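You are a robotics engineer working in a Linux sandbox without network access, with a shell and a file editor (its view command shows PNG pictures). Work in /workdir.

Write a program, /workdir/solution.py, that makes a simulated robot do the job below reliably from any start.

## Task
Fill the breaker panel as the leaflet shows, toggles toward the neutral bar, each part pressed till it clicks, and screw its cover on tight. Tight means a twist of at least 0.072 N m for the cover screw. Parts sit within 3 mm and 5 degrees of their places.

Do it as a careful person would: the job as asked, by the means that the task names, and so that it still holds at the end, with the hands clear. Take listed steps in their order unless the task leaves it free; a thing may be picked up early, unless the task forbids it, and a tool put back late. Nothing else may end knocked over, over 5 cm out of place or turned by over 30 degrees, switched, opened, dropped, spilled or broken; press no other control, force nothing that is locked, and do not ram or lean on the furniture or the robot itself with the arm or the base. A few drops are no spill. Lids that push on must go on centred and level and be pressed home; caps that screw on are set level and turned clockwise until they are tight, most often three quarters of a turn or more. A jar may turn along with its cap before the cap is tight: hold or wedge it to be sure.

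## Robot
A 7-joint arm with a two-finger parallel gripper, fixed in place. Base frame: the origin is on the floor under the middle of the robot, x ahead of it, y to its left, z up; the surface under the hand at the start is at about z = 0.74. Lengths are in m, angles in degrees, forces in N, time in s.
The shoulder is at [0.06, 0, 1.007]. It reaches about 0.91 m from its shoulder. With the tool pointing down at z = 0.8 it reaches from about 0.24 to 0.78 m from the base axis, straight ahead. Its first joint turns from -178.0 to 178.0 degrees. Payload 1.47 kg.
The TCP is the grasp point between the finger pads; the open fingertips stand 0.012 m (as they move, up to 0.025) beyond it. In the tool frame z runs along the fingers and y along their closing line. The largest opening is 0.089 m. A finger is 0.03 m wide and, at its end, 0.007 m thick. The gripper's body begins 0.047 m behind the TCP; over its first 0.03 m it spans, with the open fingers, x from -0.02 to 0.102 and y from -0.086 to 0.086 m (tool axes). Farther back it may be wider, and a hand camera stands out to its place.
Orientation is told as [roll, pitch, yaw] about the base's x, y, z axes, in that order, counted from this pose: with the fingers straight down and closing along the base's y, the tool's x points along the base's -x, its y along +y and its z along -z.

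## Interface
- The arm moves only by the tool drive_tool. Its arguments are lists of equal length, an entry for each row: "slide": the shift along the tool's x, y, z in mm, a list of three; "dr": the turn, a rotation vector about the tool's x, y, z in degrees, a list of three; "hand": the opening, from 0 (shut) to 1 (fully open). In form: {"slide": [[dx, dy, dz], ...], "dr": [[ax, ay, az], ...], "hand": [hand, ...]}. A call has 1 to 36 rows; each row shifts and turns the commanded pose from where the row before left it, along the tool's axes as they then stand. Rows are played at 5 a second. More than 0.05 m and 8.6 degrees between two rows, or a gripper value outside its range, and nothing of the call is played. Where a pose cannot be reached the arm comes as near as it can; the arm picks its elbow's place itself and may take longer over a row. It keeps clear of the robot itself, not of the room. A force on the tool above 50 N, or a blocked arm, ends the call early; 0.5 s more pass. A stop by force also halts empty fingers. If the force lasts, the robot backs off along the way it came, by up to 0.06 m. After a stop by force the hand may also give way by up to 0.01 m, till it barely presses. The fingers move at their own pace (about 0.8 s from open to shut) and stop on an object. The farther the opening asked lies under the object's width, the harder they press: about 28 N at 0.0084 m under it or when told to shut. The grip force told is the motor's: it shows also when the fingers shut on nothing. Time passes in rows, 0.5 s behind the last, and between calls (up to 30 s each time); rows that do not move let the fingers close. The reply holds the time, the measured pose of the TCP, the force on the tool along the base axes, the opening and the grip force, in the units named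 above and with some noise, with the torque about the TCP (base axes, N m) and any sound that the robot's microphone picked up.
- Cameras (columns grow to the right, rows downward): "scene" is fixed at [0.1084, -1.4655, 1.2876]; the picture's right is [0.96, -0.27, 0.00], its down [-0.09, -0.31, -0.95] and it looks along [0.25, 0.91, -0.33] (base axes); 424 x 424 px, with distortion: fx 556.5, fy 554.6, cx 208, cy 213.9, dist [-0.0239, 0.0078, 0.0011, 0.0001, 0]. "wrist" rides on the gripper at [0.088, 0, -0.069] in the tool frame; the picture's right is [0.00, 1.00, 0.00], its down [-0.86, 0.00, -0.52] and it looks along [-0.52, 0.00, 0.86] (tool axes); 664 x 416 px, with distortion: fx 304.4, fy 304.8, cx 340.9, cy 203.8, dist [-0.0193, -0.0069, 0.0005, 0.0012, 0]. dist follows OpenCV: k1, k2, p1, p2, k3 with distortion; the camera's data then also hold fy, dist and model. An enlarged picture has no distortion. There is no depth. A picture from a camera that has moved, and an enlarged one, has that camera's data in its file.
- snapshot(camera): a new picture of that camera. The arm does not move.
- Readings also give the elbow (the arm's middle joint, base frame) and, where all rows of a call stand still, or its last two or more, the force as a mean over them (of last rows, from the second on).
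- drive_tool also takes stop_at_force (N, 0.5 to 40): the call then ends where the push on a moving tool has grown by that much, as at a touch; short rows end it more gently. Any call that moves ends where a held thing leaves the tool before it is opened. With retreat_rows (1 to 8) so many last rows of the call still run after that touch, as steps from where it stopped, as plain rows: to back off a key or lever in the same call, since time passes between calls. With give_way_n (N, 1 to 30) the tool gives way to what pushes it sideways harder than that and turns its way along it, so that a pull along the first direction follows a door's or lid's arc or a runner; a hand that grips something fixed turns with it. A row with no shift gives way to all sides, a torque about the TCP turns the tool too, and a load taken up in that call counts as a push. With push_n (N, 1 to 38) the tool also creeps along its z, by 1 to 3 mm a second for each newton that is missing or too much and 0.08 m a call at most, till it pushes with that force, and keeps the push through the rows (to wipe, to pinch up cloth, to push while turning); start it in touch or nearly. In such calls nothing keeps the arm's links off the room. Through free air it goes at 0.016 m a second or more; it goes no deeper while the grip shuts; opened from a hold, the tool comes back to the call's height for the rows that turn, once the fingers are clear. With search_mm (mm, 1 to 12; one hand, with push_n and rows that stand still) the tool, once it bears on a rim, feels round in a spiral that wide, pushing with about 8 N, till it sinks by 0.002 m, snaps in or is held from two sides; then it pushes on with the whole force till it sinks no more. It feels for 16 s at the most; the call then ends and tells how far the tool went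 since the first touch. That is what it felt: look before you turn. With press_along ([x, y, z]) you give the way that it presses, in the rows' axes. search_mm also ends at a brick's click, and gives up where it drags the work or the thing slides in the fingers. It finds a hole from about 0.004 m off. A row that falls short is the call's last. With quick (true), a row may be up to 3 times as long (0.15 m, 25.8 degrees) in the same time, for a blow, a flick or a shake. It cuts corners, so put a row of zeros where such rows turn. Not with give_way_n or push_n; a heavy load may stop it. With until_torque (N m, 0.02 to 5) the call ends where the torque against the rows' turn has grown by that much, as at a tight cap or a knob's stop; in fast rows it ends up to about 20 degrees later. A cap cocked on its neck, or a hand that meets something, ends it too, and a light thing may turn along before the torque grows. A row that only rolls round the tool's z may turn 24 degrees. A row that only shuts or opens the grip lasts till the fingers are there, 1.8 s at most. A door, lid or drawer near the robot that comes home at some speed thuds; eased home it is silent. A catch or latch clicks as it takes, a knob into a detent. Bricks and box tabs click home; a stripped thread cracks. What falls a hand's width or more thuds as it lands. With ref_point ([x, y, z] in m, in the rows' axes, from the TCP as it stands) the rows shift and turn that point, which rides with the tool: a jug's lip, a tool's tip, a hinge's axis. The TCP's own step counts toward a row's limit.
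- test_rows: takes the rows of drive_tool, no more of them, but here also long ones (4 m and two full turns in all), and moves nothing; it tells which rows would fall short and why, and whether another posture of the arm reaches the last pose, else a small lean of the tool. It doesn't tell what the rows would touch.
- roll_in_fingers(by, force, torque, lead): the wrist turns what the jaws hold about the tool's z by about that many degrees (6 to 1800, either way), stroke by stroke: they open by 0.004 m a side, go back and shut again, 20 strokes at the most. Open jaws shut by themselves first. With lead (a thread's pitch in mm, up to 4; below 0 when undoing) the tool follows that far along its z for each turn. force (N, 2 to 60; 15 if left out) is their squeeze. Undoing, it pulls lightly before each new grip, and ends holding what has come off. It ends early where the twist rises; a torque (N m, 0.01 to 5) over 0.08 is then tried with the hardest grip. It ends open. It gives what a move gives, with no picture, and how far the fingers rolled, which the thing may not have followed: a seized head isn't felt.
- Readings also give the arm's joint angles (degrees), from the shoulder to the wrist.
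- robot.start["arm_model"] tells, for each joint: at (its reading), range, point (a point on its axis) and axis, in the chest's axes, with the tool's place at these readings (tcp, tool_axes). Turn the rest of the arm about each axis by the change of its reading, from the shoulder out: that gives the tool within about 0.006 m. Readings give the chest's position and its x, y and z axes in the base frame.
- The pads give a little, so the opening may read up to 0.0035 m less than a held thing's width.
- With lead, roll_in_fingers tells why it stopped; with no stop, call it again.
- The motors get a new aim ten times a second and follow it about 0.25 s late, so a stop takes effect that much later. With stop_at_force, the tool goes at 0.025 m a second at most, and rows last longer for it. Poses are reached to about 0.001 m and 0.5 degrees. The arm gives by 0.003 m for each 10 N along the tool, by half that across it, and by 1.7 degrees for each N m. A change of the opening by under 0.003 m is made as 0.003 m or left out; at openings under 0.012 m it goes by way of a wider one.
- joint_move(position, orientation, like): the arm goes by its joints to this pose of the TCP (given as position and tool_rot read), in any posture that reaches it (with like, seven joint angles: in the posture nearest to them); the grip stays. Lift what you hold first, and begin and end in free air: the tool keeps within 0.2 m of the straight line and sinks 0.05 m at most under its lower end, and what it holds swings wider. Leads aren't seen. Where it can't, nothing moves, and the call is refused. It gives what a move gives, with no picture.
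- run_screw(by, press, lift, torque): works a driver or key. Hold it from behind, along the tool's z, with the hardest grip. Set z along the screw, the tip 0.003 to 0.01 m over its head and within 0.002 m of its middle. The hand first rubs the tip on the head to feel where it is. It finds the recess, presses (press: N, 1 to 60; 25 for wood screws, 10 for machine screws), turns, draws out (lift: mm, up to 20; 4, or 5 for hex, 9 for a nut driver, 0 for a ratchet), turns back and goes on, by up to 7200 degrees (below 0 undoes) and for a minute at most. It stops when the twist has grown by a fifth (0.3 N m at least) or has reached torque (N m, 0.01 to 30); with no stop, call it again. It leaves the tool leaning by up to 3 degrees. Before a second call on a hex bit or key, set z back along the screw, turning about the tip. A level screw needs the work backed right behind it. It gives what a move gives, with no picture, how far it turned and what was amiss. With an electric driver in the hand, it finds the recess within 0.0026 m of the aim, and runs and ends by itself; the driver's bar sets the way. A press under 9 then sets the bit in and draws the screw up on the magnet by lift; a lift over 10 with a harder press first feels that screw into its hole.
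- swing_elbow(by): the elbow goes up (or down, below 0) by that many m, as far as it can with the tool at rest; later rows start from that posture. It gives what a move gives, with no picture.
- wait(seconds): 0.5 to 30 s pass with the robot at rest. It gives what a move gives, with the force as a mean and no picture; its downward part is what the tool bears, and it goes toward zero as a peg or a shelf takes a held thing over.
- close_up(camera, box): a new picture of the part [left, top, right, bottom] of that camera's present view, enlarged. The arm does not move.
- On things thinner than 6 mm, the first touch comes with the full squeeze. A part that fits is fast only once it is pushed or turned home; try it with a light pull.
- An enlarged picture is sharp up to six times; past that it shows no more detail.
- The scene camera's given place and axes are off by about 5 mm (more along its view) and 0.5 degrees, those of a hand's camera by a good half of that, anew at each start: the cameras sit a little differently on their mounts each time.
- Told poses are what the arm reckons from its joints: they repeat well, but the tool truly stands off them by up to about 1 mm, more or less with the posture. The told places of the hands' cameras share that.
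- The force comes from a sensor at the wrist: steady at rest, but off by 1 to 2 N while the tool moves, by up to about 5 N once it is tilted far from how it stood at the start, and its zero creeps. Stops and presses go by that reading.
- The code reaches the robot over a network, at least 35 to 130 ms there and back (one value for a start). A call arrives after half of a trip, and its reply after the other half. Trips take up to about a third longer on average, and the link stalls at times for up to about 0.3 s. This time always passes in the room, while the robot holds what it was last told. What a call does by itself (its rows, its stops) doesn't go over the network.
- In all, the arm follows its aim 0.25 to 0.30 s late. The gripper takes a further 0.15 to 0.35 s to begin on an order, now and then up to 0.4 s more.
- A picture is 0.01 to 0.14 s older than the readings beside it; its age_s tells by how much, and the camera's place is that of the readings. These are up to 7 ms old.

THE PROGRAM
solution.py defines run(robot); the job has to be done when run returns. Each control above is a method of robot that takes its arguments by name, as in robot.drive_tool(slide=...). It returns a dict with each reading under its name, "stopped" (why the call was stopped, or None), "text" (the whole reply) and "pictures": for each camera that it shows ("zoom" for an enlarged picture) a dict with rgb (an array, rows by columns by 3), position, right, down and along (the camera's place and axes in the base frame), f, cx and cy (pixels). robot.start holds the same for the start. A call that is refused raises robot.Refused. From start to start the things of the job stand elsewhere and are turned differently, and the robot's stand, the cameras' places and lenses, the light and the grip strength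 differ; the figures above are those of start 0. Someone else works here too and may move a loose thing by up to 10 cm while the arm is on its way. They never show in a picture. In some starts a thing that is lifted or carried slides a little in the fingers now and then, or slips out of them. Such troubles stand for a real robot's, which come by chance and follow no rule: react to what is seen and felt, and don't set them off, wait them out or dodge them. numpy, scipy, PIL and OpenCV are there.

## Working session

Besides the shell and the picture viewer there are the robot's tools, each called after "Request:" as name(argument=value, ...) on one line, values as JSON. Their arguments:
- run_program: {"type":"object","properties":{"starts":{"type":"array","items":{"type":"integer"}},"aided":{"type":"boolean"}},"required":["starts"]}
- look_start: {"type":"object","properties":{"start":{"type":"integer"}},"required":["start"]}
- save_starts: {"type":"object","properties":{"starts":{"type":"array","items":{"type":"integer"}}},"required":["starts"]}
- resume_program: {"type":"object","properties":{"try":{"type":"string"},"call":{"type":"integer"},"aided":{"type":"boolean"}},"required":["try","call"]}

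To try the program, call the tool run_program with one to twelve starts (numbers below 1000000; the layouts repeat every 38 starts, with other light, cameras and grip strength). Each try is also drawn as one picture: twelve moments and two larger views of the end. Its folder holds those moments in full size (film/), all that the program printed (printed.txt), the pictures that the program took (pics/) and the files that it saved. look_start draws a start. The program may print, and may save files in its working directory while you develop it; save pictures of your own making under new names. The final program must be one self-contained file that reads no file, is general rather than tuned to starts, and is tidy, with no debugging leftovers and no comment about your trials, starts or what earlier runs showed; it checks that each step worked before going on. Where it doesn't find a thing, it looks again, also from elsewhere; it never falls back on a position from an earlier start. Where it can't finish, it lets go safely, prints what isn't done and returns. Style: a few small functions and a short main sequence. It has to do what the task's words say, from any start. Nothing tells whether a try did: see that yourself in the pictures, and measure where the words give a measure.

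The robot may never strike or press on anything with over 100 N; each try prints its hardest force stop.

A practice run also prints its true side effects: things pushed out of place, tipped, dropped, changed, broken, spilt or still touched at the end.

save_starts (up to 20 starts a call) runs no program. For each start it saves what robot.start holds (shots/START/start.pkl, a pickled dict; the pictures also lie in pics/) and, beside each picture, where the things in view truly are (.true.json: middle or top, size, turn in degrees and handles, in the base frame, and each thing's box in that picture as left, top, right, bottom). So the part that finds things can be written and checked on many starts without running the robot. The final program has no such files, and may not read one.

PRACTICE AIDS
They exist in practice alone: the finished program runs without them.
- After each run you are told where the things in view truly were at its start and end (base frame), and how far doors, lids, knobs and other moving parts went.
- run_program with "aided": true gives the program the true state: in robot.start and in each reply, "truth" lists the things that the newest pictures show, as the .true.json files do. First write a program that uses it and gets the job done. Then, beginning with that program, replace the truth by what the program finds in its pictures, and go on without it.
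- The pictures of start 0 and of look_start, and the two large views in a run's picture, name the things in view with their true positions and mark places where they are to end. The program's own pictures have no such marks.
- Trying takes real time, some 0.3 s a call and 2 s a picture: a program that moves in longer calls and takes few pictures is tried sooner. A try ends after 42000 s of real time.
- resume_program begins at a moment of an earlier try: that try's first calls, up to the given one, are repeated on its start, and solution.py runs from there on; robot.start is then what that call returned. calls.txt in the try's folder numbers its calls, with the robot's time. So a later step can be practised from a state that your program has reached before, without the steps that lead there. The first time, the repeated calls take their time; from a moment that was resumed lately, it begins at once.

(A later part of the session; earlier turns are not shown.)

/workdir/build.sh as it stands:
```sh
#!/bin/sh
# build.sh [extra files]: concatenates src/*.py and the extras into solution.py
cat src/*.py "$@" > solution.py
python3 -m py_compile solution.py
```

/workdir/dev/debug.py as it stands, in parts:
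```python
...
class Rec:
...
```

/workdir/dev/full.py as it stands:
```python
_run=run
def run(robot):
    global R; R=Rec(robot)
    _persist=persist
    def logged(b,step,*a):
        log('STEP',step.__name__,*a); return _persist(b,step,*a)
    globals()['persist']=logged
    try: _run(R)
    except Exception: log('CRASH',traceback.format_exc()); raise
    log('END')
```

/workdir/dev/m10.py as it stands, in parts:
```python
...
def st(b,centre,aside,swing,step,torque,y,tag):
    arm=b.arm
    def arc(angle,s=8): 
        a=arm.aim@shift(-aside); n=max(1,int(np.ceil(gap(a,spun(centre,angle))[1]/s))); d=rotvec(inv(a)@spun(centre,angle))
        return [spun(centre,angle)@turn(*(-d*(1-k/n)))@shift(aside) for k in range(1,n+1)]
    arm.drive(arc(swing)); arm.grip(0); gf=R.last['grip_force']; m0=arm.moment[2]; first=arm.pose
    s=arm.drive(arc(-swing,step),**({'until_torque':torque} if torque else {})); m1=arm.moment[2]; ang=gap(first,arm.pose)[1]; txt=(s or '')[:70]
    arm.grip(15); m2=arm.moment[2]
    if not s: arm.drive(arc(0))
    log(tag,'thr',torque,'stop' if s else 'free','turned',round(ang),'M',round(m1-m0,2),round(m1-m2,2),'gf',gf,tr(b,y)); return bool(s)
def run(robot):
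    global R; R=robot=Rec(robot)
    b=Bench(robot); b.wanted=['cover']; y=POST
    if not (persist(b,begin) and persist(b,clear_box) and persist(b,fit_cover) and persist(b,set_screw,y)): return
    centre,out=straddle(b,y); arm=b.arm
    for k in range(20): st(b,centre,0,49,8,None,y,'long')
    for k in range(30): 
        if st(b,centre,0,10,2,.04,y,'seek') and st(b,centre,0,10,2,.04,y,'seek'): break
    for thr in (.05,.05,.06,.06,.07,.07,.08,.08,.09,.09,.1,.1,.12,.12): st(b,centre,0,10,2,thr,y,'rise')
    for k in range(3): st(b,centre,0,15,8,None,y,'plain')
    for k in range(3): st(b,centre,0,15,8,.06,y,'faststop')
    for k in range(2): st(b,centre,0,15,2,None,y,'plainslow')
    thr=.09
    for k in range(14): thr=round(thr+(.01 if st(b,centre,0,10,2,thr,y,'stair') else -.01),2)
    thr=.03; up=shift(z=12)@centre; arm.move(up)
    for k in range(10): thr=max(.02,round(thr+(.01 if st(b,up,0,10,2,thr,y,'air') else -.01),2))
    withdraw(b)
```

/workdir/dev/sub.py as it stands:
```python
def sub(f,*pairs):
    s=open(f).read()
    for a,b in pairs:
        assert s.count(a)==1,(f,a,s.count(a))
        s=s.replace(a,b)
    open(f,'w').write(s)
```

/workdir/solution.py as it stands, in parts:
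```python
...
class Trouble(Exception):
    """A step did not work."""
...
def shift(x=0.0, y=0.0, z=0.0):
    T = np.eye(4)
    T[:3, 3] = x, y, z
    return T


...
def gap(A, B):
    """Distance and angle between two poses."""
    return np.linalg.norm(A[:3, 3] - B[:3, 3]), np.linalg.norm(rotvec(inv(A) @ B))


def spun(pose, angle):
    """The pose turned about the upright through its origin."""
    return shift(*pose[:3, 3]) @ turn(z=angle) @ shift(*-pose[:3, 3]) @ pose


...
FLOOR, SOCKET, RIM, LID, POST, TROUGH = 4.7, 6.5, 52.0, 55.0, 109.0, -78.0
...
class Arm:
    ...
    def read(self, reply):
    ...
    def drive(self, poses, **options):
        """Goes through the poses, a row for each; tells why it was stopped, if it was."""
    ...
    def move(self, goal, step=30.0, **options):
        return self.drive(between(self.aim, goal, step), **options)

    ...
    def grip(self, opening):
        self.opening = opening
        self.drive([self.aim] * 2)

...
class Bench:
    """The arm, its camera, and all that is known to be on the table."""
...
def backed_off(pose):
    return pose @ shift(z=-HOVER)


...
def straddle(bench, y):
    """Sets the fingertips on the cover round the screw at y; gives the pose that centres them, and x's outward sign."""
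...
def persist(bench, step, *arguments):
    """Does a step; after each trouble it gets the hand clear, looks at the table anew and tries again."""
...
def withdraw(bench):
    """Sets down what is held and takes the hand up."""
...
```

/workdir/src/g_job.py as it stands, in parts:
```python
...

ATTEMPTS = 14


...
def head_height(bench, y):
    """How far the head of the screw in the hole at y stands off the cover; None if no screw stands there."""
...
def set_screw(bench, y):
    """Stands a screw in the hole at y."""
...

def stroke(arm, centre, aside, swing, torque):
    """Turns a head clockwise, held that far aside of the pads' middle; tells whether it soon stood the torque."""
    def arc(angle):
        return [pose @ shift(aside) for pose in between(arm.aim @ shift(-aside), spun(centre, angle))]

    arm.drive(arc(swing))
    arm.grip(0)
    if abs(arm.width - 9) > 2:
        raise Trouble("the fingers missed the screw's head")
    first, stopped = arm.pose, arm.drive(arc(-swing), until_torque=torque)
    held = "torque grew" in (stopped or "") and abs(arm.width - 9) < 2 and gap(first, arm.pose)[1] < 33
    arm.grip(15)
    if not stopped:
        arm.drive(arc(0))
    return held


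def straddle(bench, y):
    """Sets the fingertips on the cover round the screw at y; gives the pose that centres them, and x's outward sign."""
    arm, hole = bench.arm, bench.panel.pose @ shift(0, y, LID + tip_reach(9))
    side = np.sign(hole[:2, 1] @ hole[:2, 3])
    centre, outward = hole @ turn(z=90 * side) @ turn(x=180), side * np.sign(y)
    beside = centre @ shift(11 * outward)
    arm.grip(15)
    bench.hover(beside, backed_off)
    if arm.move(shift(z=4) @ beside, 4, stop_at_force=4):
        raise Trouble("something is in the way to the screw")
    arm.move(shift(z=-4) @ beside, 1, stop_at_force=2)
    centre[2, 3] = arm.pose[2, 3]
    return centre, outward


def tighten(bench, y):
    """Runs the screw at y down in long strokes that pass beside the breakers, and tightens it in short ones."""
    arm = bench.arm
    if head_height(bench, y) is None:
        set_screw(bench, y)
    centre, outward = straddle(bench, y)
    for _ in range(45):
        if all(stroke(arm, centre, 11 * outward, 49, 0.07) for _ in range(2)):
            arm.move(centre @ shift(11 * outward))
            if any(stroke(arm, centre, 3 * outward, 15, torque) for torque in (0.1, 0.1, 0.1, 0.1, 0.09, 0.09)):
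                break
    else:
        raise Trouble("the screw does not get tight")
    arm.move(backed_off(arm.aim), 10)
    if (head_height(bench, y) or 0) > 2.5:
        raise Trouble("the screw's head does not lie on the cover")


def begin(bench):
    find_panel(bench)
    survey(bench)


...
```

Request:
run_program(starts=[40,45,47,53], aided=true)

```text
start 40: the program ran to its end; ended at 791 s after 559 calls; force stops 0; side effects: none; picture: runs/044_start40/film.png
truly, at the start (base frame, m): panel cover middle [0.745, 0.141, 0.75], turned -50.0 degrees; fifteen amp breaker middle [0.365, -0.279, 0.752], turned 67.0 degrees; twenty amp breaker middle [0.666, -0.282, 0.752], turned 42.0 degrees; thirty amp breaker middle [0.241, -0.302, 0.752], turned -50.0 degrees; blank filler middle [0.458, -0.201, 0.77], turned 46.0 degrees; twenty amp breaker middle [0.169, -0.393, 0.752], turned -6.0 degrees; fifteen amp breaker middle [0.287, -0.185, 0.752], turned 10.0 degrees; twenty amp breaker middle [0.386, -0.098, 0.752], turned 84.0 degrees; neutral bar middle [0.825, -0.078, 0.746], turned -63.0 degrees; cover screw middle [0.333, -0.362, 0.743], turned -30.0 degrees; cover screw middle [0.461, -0.372, 0.744], turned -117.0 degrees
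truly, at the end (base frame, m): panel cover middle [0.587, -0.135, 0.802], turned -135.0 degrees; fifteen amp breaker middle [0.365, -0.279, 0.752], turned 67.0 degrees; twenty amp breaker middle [0.666, -0.282, 0.752], turned 42.0 degrees; thirty amp breaker middle [0.241, -0.302, 0.752], turned -50.0 degrees; blank filler middle [0.458, -0.201, 0.77], turned 46.0 degrees; twenty amp breaker middle [0.169, -0.393, 0.752], turned -6.0 degrees; fifteen amp breaker middle [0.287, -0.185, 0.752], turned 10.0 degrees; twenty amp breaker middle [0.386, -0.098, 0.752], turned 84.0 degrees; neutral bar middle [0.825, -0.078, 0.746], turned -63.0 degrees; cover screw middle [0.333, -0.362, 0.743], turned -30.0 degrees; cover screw middle [0.682, -0.075, 0.79], turned 82.0 degrees; breaker panel leaflet middle [0.86, -0.326, 0.873], turned -136.0 degrees; cross screwdriver middle [0.49, -0.441, 0.755], turned -120.0 degrees

start 45: the program ran to its end; ended at 866 s after 580 calls; force stops 0; side effects: none; picture: runs/044_start45/film.png
truly, at the start (base frame, m): panel cover middle [0.135, 0.647, 0.75], turned 169.0 degrees; fifteen amp breaker middle [0.824, 0.152, 0.752], turned -114.0 degrees; twenty amp breaker middle [0.243, 0.31, 0.752], turned -161.0 degrees; thirty amp breaker middle [0.467, 0.209, 0.752], turned -151.0 degrees; blank filler middle [0.707, 0.003, 0.752], turned 59.0 degrees; twenty amp breaker middle [0.536, 0.14, 0.752], turned 137.0 degrees; fifteen amp breaker middle [0.505, 0.017, 0.752], turned 15.0 degrees; twenty amp breaker middle [0.412, 0.105, 0.752], turned 114.0 degrees; neutral bar middle [0.424, 0.602, 0.746], turned -22.0 degrees; cover screw middle [0.674, 0.097, 0.743], turned -124.0 degrees; cover screw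 middle [0.526, 0.301, 0.743], turned -28.0 degrees
truly, at the end (base frame, m): panel cover middle [0.381, 0.411, 0.802], turned -45.0 degrees; fifteen amp breaker middle [0.824, 0.152, 0.752], turned -114.0 degrees; twenty amp breaker middle [0.243, 0.31, 0.752], turned -161.0 degrees; thirty amp breaker middle [0.467, 0.209, 0.752], turned -151.0 degrees; blank filler middle [0.707, 0.003, 0.752], turned 59.0 degrees; twenty amp breaker middle [0.536, 0.14, 0.752], turned 137.0 degrees; fifteen amp breaker middle [0.505, 0.017, 0.752], turned 15.0 degrees; twenty amp breaker middle [0.412, 0.105, 0.752], turned 114.0 degrees; neutral bar middle [0.424, 0.602, 0.746], turned -22.0 degrees; cover screw middle [0.674, 0.097, 0.743], turned -124.0 degrees; cover screw middle [0.323, 0.505, 0.79], turned 128.0 degrees; breaker panel leaflet middle [0.649, 0.591, 0.873], turned -43.0 degrees; cross screwdriver middle [0.666, 0.322, 0.755], turned -51.0 degrees

start 47: the program ran to its end; ended at 787 s after 562 calls; force stops 0; side effects: none; picture: runs/044_start47/film.png
truly, at the start (base frame, m): panel cover middle [0.453, 0.23, 0.75], turned -179.0 degrees; fifteen amp breaker middle [0.624, -0.488, 0.752], turned 89.0 degrees; twenty amp breaker middle [0.347, 0.041, 0.752], turned 47.0 degrees; thirty amp breaker middle [0.401, -0.44, 0.752], turned 23.0 degrees; blank filler middle [0.493, -0.224, 0.77], turned -93.0 degrees; twenty amp breaker middle [0.334, -0.432, 0.752], turned 103.0 degrees; fifteen amp breaker middle [0.33, -0.081, 0.752], turned 108.0 degrees; twenty amp breaker middle [0.671, -0.021, 0.752], turned -144.0 degrees; neutral bar middle [0.656, 0.196, 0.746], turned -163.0 degrees; cover screw middle [0.659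, -0.231, 0.744], turned -164.0 degrees; cover screw middle [0.352, -0.196, 0.743], turned -169.0 degrees
truly, at the end (base frame, m): panel cover middle [0.511, -0.03, 0.802], turned -90.0 degrees; fifteen amp breaker middle [0.624, -0.488, 0.752], turned 89.0 degrees; twenty amp breaker middle [0.347, 0.041, 0.752], turned 47.0 degrees; thirty amp breaker middle [0.401, -0.44, 0.752], turned 23.0 degrees; blank filler middle [0.493, -0.224, 0.77], turned -93.0 degrees; twenty amp breaker middle [0.334, -0.432, 0.752], turned 103.0 degrees; fifteen amp breaker middle [0.33, -0.081, 0.752], turned 108.0 degrees; twenty amp breaker middle [0.671, -0.021, 0.752], turned -144.0 degrees; neutral bar middle [0.656, 0.196, 0.746], turned -163.0 degrees; cover screw middle [0.535, 0.079, 0.79], turned 100.0 degrees; breaker panel leaflet middle [0.843, -0.093, 0.873], turned -94.0 degrees; cross screwdriver middle [0.596, -0.289, 0.755], turned -86.0 degrees

start 53: the program ran to its end; ended at 835 s after 558 calls; force stops 0; side effects: none; picture: runs/044_start53/film.png
truly, at the start (base frame, m): panel cover middle [0.436, 0.327, 0.75], turned -22.0 degrees; fifteen amp breaker middle [0.67, 0.052, 0.752], turned -14.0 degrees; twenty amp breaker middle [0.34, -0.42, 0.752], turned 121.0 degrees; thirty amp breaker middle [0.527, -0.334, 0.752], turned -134.0 degrees; blank filler middle [0.548, -0.21, 0.752], turned 146.0 degrees; twenty amp breaker middle [0.352, -0.148, 0.752], turned -159.0 degrees; fifteen amp breaker middle [0.442, -0.18, 0.776], turned 107.0 degrees; twenty amp breaker middle [0.471, -0.522, 0.752], turned 128.0 degrees; neutral bar middle [0.673, 0.188, 0.746], turned 92.0 degrees; cover screw middle [0.408, -0.314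, 0.743], turned 122.0 degrees; cover screw middle [0.434, -0.375, 0.743], turned 164.0 degrees
truly, at the end (base frame, m): panel cover middle [0.51, -0.03, 0.802], turned -90.0 degrees; fifteen amp breaker middle [0.67, 0.052, 0.752], turned -14.0 degrees; twenty amp breaker middle [0.34, -0.42, 0.752], turned 121.0 degrees; thirty amp breaker middle [0.527, -0.334, 0.752], turned -134.0 degrees; blank filler middle [0.548, -0.21, 0.752], turned 146.0 degrees; twenty amp breaker middle [0.352, -0.148, 0.752], turned -159.0 degrees; fifteen amp breaker middle [0.442, -0.18, 0.776], turned 107.0 degrees; twenty amp breaker middle [0.471, -0.522, 0.752], turned 128.0 degrees; neutral bar middle [0.673, 0.188, 0.746], turned 92.0 degrees; cover screw middle [0.408, -0.314, 0.743], turned 122.0 degrees; cover screw middle [0.535, 0.079, 0.79], turned 97.0 degrees; breaker panel leaflet middle [0.84, -0.057, 0.873], turned -93.0 degrees; cross screwdriver middle [0.652, -0.284, 0.755], turned -98.0 degrees
```

```bash
cd /workdir && for s in 40 45 47 53; do echo "== $s"; grep -m1 -o "gf [0-9.]*" runs/044_start$s/log.txt; grep " thr " runs/044_start$s/log.txt | awk '{tag=$3; if(tag!=p){printf "\n%s:",tag; p=tag}; a=$NF; gsub(/[][)(]/,"",a); printf " %s%s/%s/%s", ($5=="None"?"":$5), ($6=="stop"?"*":""), $11, a}'| cut -c1-900; echo; done
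```

```text
== 40
gf 28.1

long: /0.0/-5.0 /0.0/-105.0 /-0.02/158.0 /-0.01/61.0 /-0.01/-33.0 /0.0/-130.0 /0.0/134.0 /-0.01/37.0 /0.0/-60.0 /0.0/-161.0 /-0.01/102.0 /0.03/8.0 /-0.01/-88.0 /-0.01/174.0 /0.01/76.0 /0.0/-23.0 /-0.01/-120.0 /-0.02/142.0 /0.0/44.0 /0.0/-54.0
seek: 0.04/0.0/-74.0 0.04/0.0/-94.0 0.04/0.01/-114.0 0.04/0.0/-134.0 0.04/0.0/-154.0 0.04/-0.01/-173.0 0.04/-0.02/167.0 0.04/-0.01/147.0 0.04/0.0/127.0 0.04/-0.01/107.0 0.04*/-0.03/95.0 0.04*/-0.03/91.0
rise: 0.05*/0.01/89.0 0.05/-0.03/89.0 0.06*/-0.03/88.0 0.06*/-0.03/87.0 0.07*/-0.02/87.0 0.07*/-0.01/87.0 0.08*/-0.01/87.0 0.08*/-0.04/87.0 0.09*/-0.01/87.0 0.09*/-0.03/87.0 0.1*/-0.02/87.0 0.1*/0.02/87.0 0.12*/-0.01/86.0 0.12*/0.02/86.0
plain: /-0.02/86.0 /-0.01/86.0 /-0.01/86.0
faststop: 0.06*/-0.03/86.0 0.06*/-0.01/86.0 0.06*/-0.02/86.0
plainslow: /-0.01/86.0 /-0.03/85.0
stair: 0.09*/-0.03/85.0 0.1*/-0.03/85.0 0.11*/-0.04/85.0 0.12/0.04/85.0 0.11/0.03/84.0 0.1*/-0.02/84.0 0.11/0.06/84.0 0.1*/0.07/84.0 0.11*/-0.02/83.0 0.12/0.04/83.0 0.11/0.05/83.0 0.1*/0.0/82.0 0.11/0.03/82.0 0.1/0.04/82.0
air: 0.03/-0.01/82.0 0.02/0.0/82.0 0.02/0.0/82.0 0.02/0.01/82.0 0.02/0.0/82.0 0.02/0.0/82.0 0.02/0.0/82.0 0.02/0.0/82.0 0.02/0.0/82.0 0.02/0.01/82.0

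== 45
gf 28.0

long: /0.0/40.0 /0.01/-57.0 /0.01/-154.0 /-0.01/109.0 /0.01/13.0 /-0.01/-79.0 /-0.01/-175.0 /-0.02/88.0 /0.02/-10.0 /0.02/-108.0 /-0.01/158.0 /0.0/61.0 /0.01/-37.0 /0.0/-134.0 /0.01/128.0 /0.02/27.0 /0.01/-70.0 /0.01/-167.0 /0.01/96.0 /0.02/-2.0
seek: 0.04/0.0/-23.0 0.04/-0.01/-43.0 0.04/0.0/-62.0 0.04/0.01/-82.0 0.04/0.01/-101.0 0.04/-0.01/-119.0 0.04/0.02/-139.0 0.04/0.01/-159.0 0.04/0.0/-177.0 0.04/0.01/162.0 0.04/-0.01/143.0 0.04*/-0.02/138.0 0.04*/-0.03/138.0
rise: 0.05*/-0.03/138.0 0.05*/-0.04/137.0 0.06*/-0.03/136.0 0.06*/-0.03/136.0 0.07*/-0.04/137.0 0.07*/-0.04/134.0 0.08*/-0.02/135.0 0.08*/0.0/134.0 0.09/0.05/133.0 0.09*/-0.05/132.0 0.1/0.04/132.0 0.1/0.02/131.0 0.12/0.0/131.0 0.12/0.05/131.0
plain: /0.05/131.0 /0.06/131.0 /0.02/130.0
faststop: 0.06*/-0.01/130.0 0.06*/0.0/130.0 0.06*/-0.01/130.0
plainslow: /0.06/130.0 /0.07/130.0
stair: 0.09/0.08/130.0 0.08*/-0.03/130.0 0.09/0.09/129.0 0.08*/-0.04/129.0 0.09/0.06/129.0 0.08*/-0.03/129.0 0.09/0.06/129.0 0.08/0.07/129.0 0.07*/-0.05/129.0 0.08*/-0.07/129.0 0.09*/-0.05/129.0 0.1/0.06/128.0 0.09*/-0.02/128.0 0.1/0.03/128.0
air: 0.03/0.0/128.0 0.02/-0.01/128.0 0.02/0.01/128.0 0.02/0.01/128.0 0.02/0.0/128.0 0.02/0.0/128.0 0.02/0.0/128.0 0.02/0.0/128.0 0.02/-0.02/128.0 0.02/0.0/128.0

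== 47
gf 27.8

long: /0.01/8.0 /0.0/-90.0 /0.01/173.0 /0.01/75.0 /0.01/-23.0 /0.02/-121.0 /0.01/148.0 /0.01/52.0 /0.0/-45.0 /0.0/-140.0 /0.02/118.0 /0.0/23.0 /-0.01/-74.0 /0.0/-171.0 /0.01/91.0 /0.01/-7.0 /0.0/-106.0 /0.01/156.0 /-0.02/58.0 /0.01/-39.0
seek: 0.04/0.01/-60.0 0.04/0.0/-79.0 0.04/-0.01/-99.0 0.04/0.0/-119.0 0.04/0.0/-139.0 0.04/0.0/-159.0 0.04/-0.01/-179.0 0.04/0.0/162.0 0.04/0.01/142.0 0.04/0.01/122.0 0.04*/-0.06/107.0 0.04*/-0.04/106.0
rise: 0.05*/-0.03/106.0 0.05*/-0.04/105.0 0.06/0.05/103.0 0.06*/-0.05/102.0 0.07*/0.04/102.0 0.07*/-0.04/102.0 0.08*/-0.03/102.0 0.08*/0.02/102.0 0.09/0.05/101.0 0.09*/-0.01/101.0 0.1/0.03/101.0 0.1/0.01/101.0 0.12/0.02/101.0 0.12/0.01/100.0
plain: /0.01/100.0 /0.06/100.0 /0.0/100.0
faststop: 0.06*/0.0/100.0 0.06*/-0.06/102.0 0.06*/-0.06/105.0
plainslow: /0.04/102.0 /0.04/101.0
stair: 0.09*/-0.05/101.0 0.1/0.03/101.0 0.09*/-0.03/101.0 0.1/0.05/101.0 0.09*/-0.04/101.0 0.1*/-0.03/101.0 0.11/0.0/101.0 0.1/0.06/101.0 0.09*/-0.04/101.0 0.1/0.04/100.0 0.09/0.0/100.0 0.08*/-0.05/100.0 0.09*/-0.04/100.0 0.1/0.03/100.0
air: 0.03/0.01/100.0 0.02/0.0/100.0 0.02/0.0/100.0 0.02/0.0/100.0 0.02/0.0/100.0 0.02/0.01/100.0 0.02/0.0/100.0 0.02/0.0/100.0 0.02/0.0/100.0 0.02/0.0/100.0

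== 53
gf 28.1

long: /-0.01/5.0 /0.01/-93.0 /-0.01/171.0 /0.01/73.0 /0.02/-25.0 /-0.01/-121.0 /-0.01/145.0 /0.05/46.0 /-0.01/-53.0 /-0.01/-152.0 /0.01/114.0 /0.02/19.0 /0.0/-81.0 /0.0/-179.0 /0.05/84.0 /0.0/-15.0 /0.0/-114.0 /-0.01/149.0 /0.01/50.0 /-0.01/-48.0
seek: 0.04/0.01/-68.0 0.04/-0.01/-88.0 0.04/0.0/-107.0 0.04/0.0/-127.0 0.04/0.01/-147.0 0.04/0.0/-166.0 0.04/-0.01/174.0 0.04/0.0/154.0 0.04/0.0/136.0 0.04/0.0/115.0 0.04*/-0.01/108.0 0.04*/-0.02/107.0
rise: 0.05*/-0.02/103.0 0.05*/-0.01/102.0 0.06*/-0.04/102.0 0.06*/-0.02/102.0 0.07*/-0.04/101.0 0.07*/-0.02/101.0 0.08*/-0.05/101.0 0.08*/-0.05/101.0 0.09*/-0.02/101.0 0.09*/-0.03/101.0 0.1*/-0.04/100.0 0.1*/-0.02/100.0 0.12/0.0/100.0 0.12/0.03/100.0
plain: /0.0/100.0 /0.04/99.0 /0.0/99.0
faststop: 0.06*/-0.06/102.0 0.06*/-0.01/105.0 0.06*/-0.01/103.0
plainslow: /0.03/100.0 /0.01/100.0
stair: 0.09*/-0.02/100.0 0.1/0.03/99.0 0.09/0.02/99.0 0.08/0.05/99.0 0.07*/-0.02/99.0 0.08/0.05/98.0 0.07*/-0.05/98.0 0.08*/-0.03/98.0 0.09/0.04/98.0 0.08*/-0.06/98.0 0.09/0.05/97.0 0.08/0.04/97.0 0.07*/-0.07/97.0 0.08/0.03/97.0
air: 0.03/0.0/97.0 0.02/0.01/97.0 0.02/0.0/97.0 0.02/0.01/97.0 0.02/0.01/97.0 0.02/0.0/97.0 0.02/0.01/97.0 0.02/0.0/97.0 0.02/0.0/97.0 0.02/0.0/97.0
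```

```bash
cd /workdir
python3 - <<'EOF'
s=open('/workdir/dev/m10.py').read()
a=s.index('def run(robot)')
s=s[:a].replace("y,tag):","y,tag,**kw):").replace("**({'until_torque':torque} if torque else {}))","**({'until_torque':torque} if torque else {}),**kw)")+'''def run(robot):
    global R; R=robot=Rec(robot)
    b=Bench(robot); b.wanted=['cover']; y=POST
    if not (persist(b,begin) and persist(b,clear_box) and persist(b,fit_cover) and persist(b,set_screw,y)): return
    centre,out=straddle(b,y); arm=b.arm; A=11*out
    for k in range(25): st(b,centre,A,49,8,None,y,'long')
    for k in range(6): st(b,centre,A,49,8,None,y,'more')
    for k in range(5): st(b,centre,A,48,24.5,None,y,'quick',quick=True)
    for k in range(4): st(b,centre,A,35,2,None,y,'slow')
    arm.move(centre)
    for k in range(5): st(b,centre,0,11.5,23.9,None,y,'roll23')
    for k in range(4): st(b,centre,0,47,23.9,None,y,'roll94')
    for k in range(3): st(b,centre,0,15,8,.06,y,'faststop')
    for k in range(6): st(b,centre,0,-10,2,None,y,'undo')
    withdraw(b)
'''
open('/workdir/dev/m10.py','w').write(s)
EOF
./build.sh dev/debug.py dev/m10.py && python3 -m py_compile solution.py
```

```text
(no output)
```

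Request:
run_program(starts=[45,47,53], aided=true)

```text
start 45: the program ran to its end; ended at 766 s after 475 calls; force stops 0; side effects: none; picture: runs/045_start45/film.png
truly, at the start (base frame, m): panel cover middle [0.135, 0.647, 0.75], turned 169.0 degrees; fifteen amp breaker middle [0.824, 0.152, 0.752], turned -114.0 degrees; twenty amp breaker middle [0.243, 0.31, 0.752], turned -161.0 degrees; thirty amp breaker middle [0.467, 0.209, 0.752], turned -151.0 degrees; blank filler middle [0.707, 0.003, 0.752], turned 59.0 degrees; twenty amp breaker middle [0.536, 0.14, 0.752], turned 137.0 degrees; fifteen amp breaker middle [0.505, 0.017, 0.752], turned 15.0 degrees; twenty amp breaker middle [0.412, 0.105, 0.752], turned 114.0 degrees; neutral bar middle [0.424, 0.602, 0.746], turned -22.0 degrees; cover screw middle [0.674, 0.097, 0.743], turned -124.0 degrees; cover screw middle [0.526, 0.301, 0.743], turned -28.0 degrees
truly, at the end (base frame, m): panel cover middle [0.382, 0.41, 0.802], turned -45.0 degrees; fifteen amp breaker middle [0.824, 0.152, 0.752], turned -114.0 degrees; twenty amp breaker middle [0.243, 0.31, 0.752], turned -161.0 degrees; thirty amp breaker middle [0.467, 0.209, 0.752], turned -151.0 degrees; blank filler middle [0.707, 0.003, 0.752], turned 59.0 degrees; twenty amp breaker middle [0.536, 0.14, 0.752], turned 137.0 degrees; fifteen amp breaker middle [0.505, 0.017, 0.752], turned 15.0 degrees; twenty amp breaker middle [0.412, 0.105, 0.752], turned 114.0 degrees; neutral bar middle [0.424, 0.602, 0.746], turned -22.0 degrees; cover screw middle [0.674, 0.097, 0.743], turned -124.0 degrees; cover screw middle [0.323, 0.505, 0.79], turned 137.0 degrees; breaker panel leaflet middle [0.649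, 0.591, 0.873], turned -43.0 degrees; cross screwdriver middle [0.666, 0.322, 0.755], turned -51.0 degrees

start 47: the program ran to its end; ended at 751 s after 453 calls; force stops 0; side effects: none; picture: runs/045_start47/film.png
truly, at the start (base frame, m): panel cover middle [0.453, 0.23, 0.75], turned -179.0 degrees; fifteen amp breaker middle [0.624, -0.488, 0.752], turned 89.0 degrees; twenty amp breaker middle [0.347, 0.041, 0.752], turned 47.0 degrees; thirty amp breaker middle [0.401, -0.44, 0.752], turned 23.0 degrees; blank filler middle [0.493, -0.224, 0.77], turned -93.0 degrees; twenty amp breaker middle [0.334, -0.432, 0.752], turned 103.0 degrees; fifteen amp breaker middle [0.33, -0.081, 0.752], turned 108.0 degrees; twenty amp breaker middle [0.671, -0.021, 0.752], turned -144.0 degrees; neutral bar middle [0.656, 0.196, 0.746], turned -163.0 degrees; cover screw middle [0.659, -0.231, 0.744], turned -164.0 degrees; cover screw middle [0.352, -0.196, 0.743], turned -169.0 degrees
truly, at the end (base frame, m): panel cover middle [0.51, -0.032, 0.802], turned -90.0 degrees; fifteen amp breaker middle [0.624, -0.488, 0.752], turned 89.0 degrees; twenty amp breaker middle [0.347, 0.041, 0.752], turned 47.0 degrees; thirty amp breaker middle [0.401, -0.44, 0.752], turned 23.0 degrees; blank filler middle [0.493, -0.224, 0.77], turned -93.0 degrees; twenty amp breaker middle [0.334, -0.432, 0.752], turned 103.0 degrees; fifteen amp breaker middle [0.33, -0.081, 0.752], turned 108.0 degrees; twenty amp breaker middle [0.671, -0.021, 0.752], turned -144.0 degrees; neutral bar middle [0.656, 0.196, 0.746], turned -163.0 degrees; cover screw middle [0.535, 0.079, 0.79], turned 93.0 degrees; breaker panel leaflet middle [0.843, -0.093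, 0.873], turned -94.0 degrees; cross screwdriver middle [0.596, -0.289, 0.755], turned -86.0 degrees

start 53: the program ran to its end; ended at 793 s after 493 calls; force stops 0; side effects: none; picture: runs/045_start53/film.png
truly, at the start (base frame, m): panel cover middle [0.436, 0.327, 0.75], turned -22.0 degrees; fifteen amp breaker middle [0.67, 0.052, 0.752], turned -14.0 degrees; twenty amp breaker middle [0.34, -0.42, 0.752], turned 121.0 degrees; thirty amp breaker middle [0.527, -0.334, 0.752], turned -134.0 degrees; blank filler middle [0.548, -0.21, 0.752], turned 146.0 degrees; twenty amp breaker middle [0.352, -0.148, 0.752], turned -159.0 degrees; fifteen amp breaker middle [0.442, -0.18, 0.776], turned 107.0 degrees; twenty amp breaker middle [0.471, -0.522, 0.752], turned 128.0 degrees; neutral bar middle [0.673, 0.188, 0.746], turned 92.0 degrees; cover screw middle [0.408, -0.314, 0.743], turned 122.0 degrees; cover screw middle [0.434, -0.375, 0.743], turned 164.0 degrees
truly, at the end (base frame, m): panel cover middle [0.51, -0.03, 0.802], turned -90.0 degrees; fifteen amp breaker middle [0.67, 0.052, 0.752], turned -14.0 degrees; twenty amp breaker middle [0.34, -0.42, 0.752], turned 121.0 degrees; thirty amp breaker middle [0.527, -0.334, 0.752], turned -134.0 degrees; blank filler middle [0.548, -0.21, 0.752], turned 146.0 degrees; twenty amp breaker middle [0.352, -0.148, 0.752], turned -159.0 degrees; fifteen amp breaker middle [0.442, -0.18, 0.776], turned 107.0 degrees; twenty amp breaker middle [0.471, -0.522, 0.752], turned 128.0 degrees; neutral bar middle [0.673, 0.188, 0.746], turned 92.0 degrees; cover screw middle [0.408, -0.314, 0.743], turned 122.0 degrees; cover screw middle [0.535, 0.079, 0.79], turned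 102.0 degrees; breaker panel leaflet middle [0.84, -0.057, 0.873], turned -93.0 degrees; cross screwdriver middle [0.652, -0.284, 0.755], turned -98.0 degrees
```

```bash
cd /workdir && for f in runs/045_start*; do echo "== $f"; grep " thr " $f/log.txt | tail -n +20 | awk '{tag=$3; if(tag!=p){printf "\n%s:",tag; p=tag}; a=$NF; gsub(/[][)(]/,"",a); printf " %s%s/%s", ($6=="stop"?"*":""), $11, a}'| cut -c1-900; echo; done
```

```text
== runs/045_start45

long: 0.03/3.0 0.04/-94.0 0.04/168.0 -0.04/137.0 0.13/139.0 0.02/137.0
more: 0.15/139.0 0.04/137.0 0.14/139.0 0.14/140.0 0.03/137.0 0.12/139.0
quick: 0.13/139.0 0.06/135.0 0.13/137.0 0.13/139.0 0.12/139.0
slow: 0.11/137.0 0.08/136.0 0.14/135.0 0.08/134.0
roll23: -0.01/134.0 0.04/134.0 0.06/134.0 0.08/134.0 0.07/134.0
roll94: 0.06/134.0 0.06/134.0 0.08/134.0 0.08/134.0
faststop: *0.0/134.0 *-0.01/134.0 *-0.02/134.0
undo: -0.08/134.0 -0.04/134.0 0.0/135.0 -0.06/135.0 -0.06/136.0 -0.05/137.0

== runs/045_start47

long: 0.02/-36.0 0.04/-134.0 0.01/128.0 0.01/98.0 0.05/97.0 0.03/96.0
more: -0.01/96.0 0.03/96.0 0.01/95.0 0.02/95.0 0.05/94.0 0.0/94.0
quick: 0.05/94.0 0.02/94.0 0.02/94.0 0.0/94.0 0.08/93.0
slow: 0.12/92.0 0.1/91.0 0.07/91.0 0.06/90.0
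roll23: 0.05/90.0 0.07/90.0 0.04/90.0 0.01/90.0 0.03/90.0
roll94: 0.06/90.0 0.05/90.0 0.05/89.0 0.05/89.0
faststop: *-0.01/89.0 *-0.03/89.0 *-0.04/89.0
undo: -0.01/90.0 -0.07/91.0 -0.02/91.0 -0.07/92.0 -0.06/93.0 -0.02/93.0

== runs/045_start53

long: 0.03/-32.0 0.04/-130.0 0.04/132.0 0.09/104.0 0.08/103.0 0.1/103.0
more: 0.11/103.0 0.07/103.0 0.07/103.0 0.09/103.0 0.06/102.0 0.09/102.0
quick: 0.0/102.0 0.08/102.0 0.07/102.0 0.08/102.0 0.08/102.0
slow: 0.1/101.0 0.1/101.0 0.09/100.0 0.09/100.0
roll23: 0.0/100.0 0.02/100.0 0.02/100.0 0.01/100.0 -0.01/100.0
roll94: 0.03/100.0 -0.01/100.0 -0.01/100.0 0.01/100.0
faststop: *-0.02/100.0 *-0.04/100.0 *-0.02/100.0
undo: -0.06/100.0 -0.08/100.0 -0.05/101.0 -0.05/101.0 -0.07/101.0 -0.03/102.0
```

```bash
cd /workdir && sed -n '/^def between/,$p' src/a_geom.py; grep -n "between(" src/*.py | grep -v "def " | cut -c1-170 | grep -E "spin|, [0-9]+, "
```

```text
def between(A, B, step=40.0, spin=0.0):
    """Poses on the straight way from A (left out) to B; spin is the part of the turn that is about the upright."""
    rest, way = rotvec(inv(A) @ spun(B, -spin)), B[:3, 3] - A[:3, 3]
    n = max(1, int(np.ceil(max(np.linalg.norm(way) / step, np.hypot(np.linalg.norm(rest), spin) / 7.8))))
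    return [spun(shift(*way * k / n) @ A @ turn(*rest * k / n), spin * k / n) for k in range(1, n + 1)]


DOWN = turn(y=180)


def tip_reach(width):
    """How far the fingertips stand beyond the TCP at an opening."""
    return np.sqrt(55.0 ** 2 - (width / 2 - 9.0) ** 2) - 30.0
src/d_arm.py:186:                yield [first] + between(first, begin, 30) + between(begin, end, 30, spin) + between(end, last, 30)
```

```bash
cd /workdir && python3 - <<'EOF'
exec(open('dev/sub.py').read())
s=open('src/g_job.py').read()
a=s.index('def stroke('); b=s.index('def straddle(')
s=s[:a]+'''def stroke(arm, centre, aside, swing, pace, **stop):
    """Turns a head clockwise by pace a row, held aside of the pads' middle; tells whether it soon stood the torque."""
    def arc(first, last, step=8):
        angles = np.linspace(first, last, 2 + int(abs(last - first) / step))
        return [spun(centre, angle) @ shift(aside) for angle in angles]

    arm.drive(arc(0, swing))
    arm.grip(0)
    if abs(arm.width - 9) > 2:
        raise Trouble("the fingers missed the screw's head")
    first, stopped = arm.pose, arm.drive(arc(swing, -swing, pace), **stop)
    turned = gap(first, arm.pose)[1]
    held = "torque grew" in (stopped or "") and abs(arm.width - 9) < 2 and turned < 33
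    arm.grip(15)
    arm.drive(arc(swing - turned, 0))
    return held


'''+s[b:]
a=s.index('def tighten('); b=s.index('def begin(')
s=s[:a]+'''def tighten(bench, y):
    """Runs the screw at y down in long strokes that pass beside the breakers, and tightens it in short, slow ones."""
    arm = bench.arm
    if head_height(bench, y) is None:
        set_screw(bench, y)
    centre, outward = straddle(bench, y)
    for _ in range(45):
        if (all(stroke(arm, centre, 11 * outward, 49, 8, until_torque=TIGHT) for _ in range(2))
                and any(stroke(arm, centre, 3 * outward, 15, 2, until_torque=TIGHT) for _ in range(6))):
            break
    else:
        raise Trouble("the screw does not get tight")
    # The wrist springs back at a stop, so the last strokes have none: they turn on till the fingers slip.
    for _ in range(10):
        stroke(arm, centre, 3 * outward, 15, 1)
    arm.move(backed_off(arm.aim), 10)
    if (head_height(bench, y) or 0) > 2.5:
        raise Trouble("the screw's head does not lie on the cover")


'''+s[b:]
s=s.replace('ATTEMPTS = 14\n','ATTEMPTS, TIGHT = 14, 0.072\n')
open('src/g_job.py','w').write(s)
EOF
./build.sh dev/debug.py dev/full.py && python3 -m py_compile solution.py
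```

```text
(no output)
```

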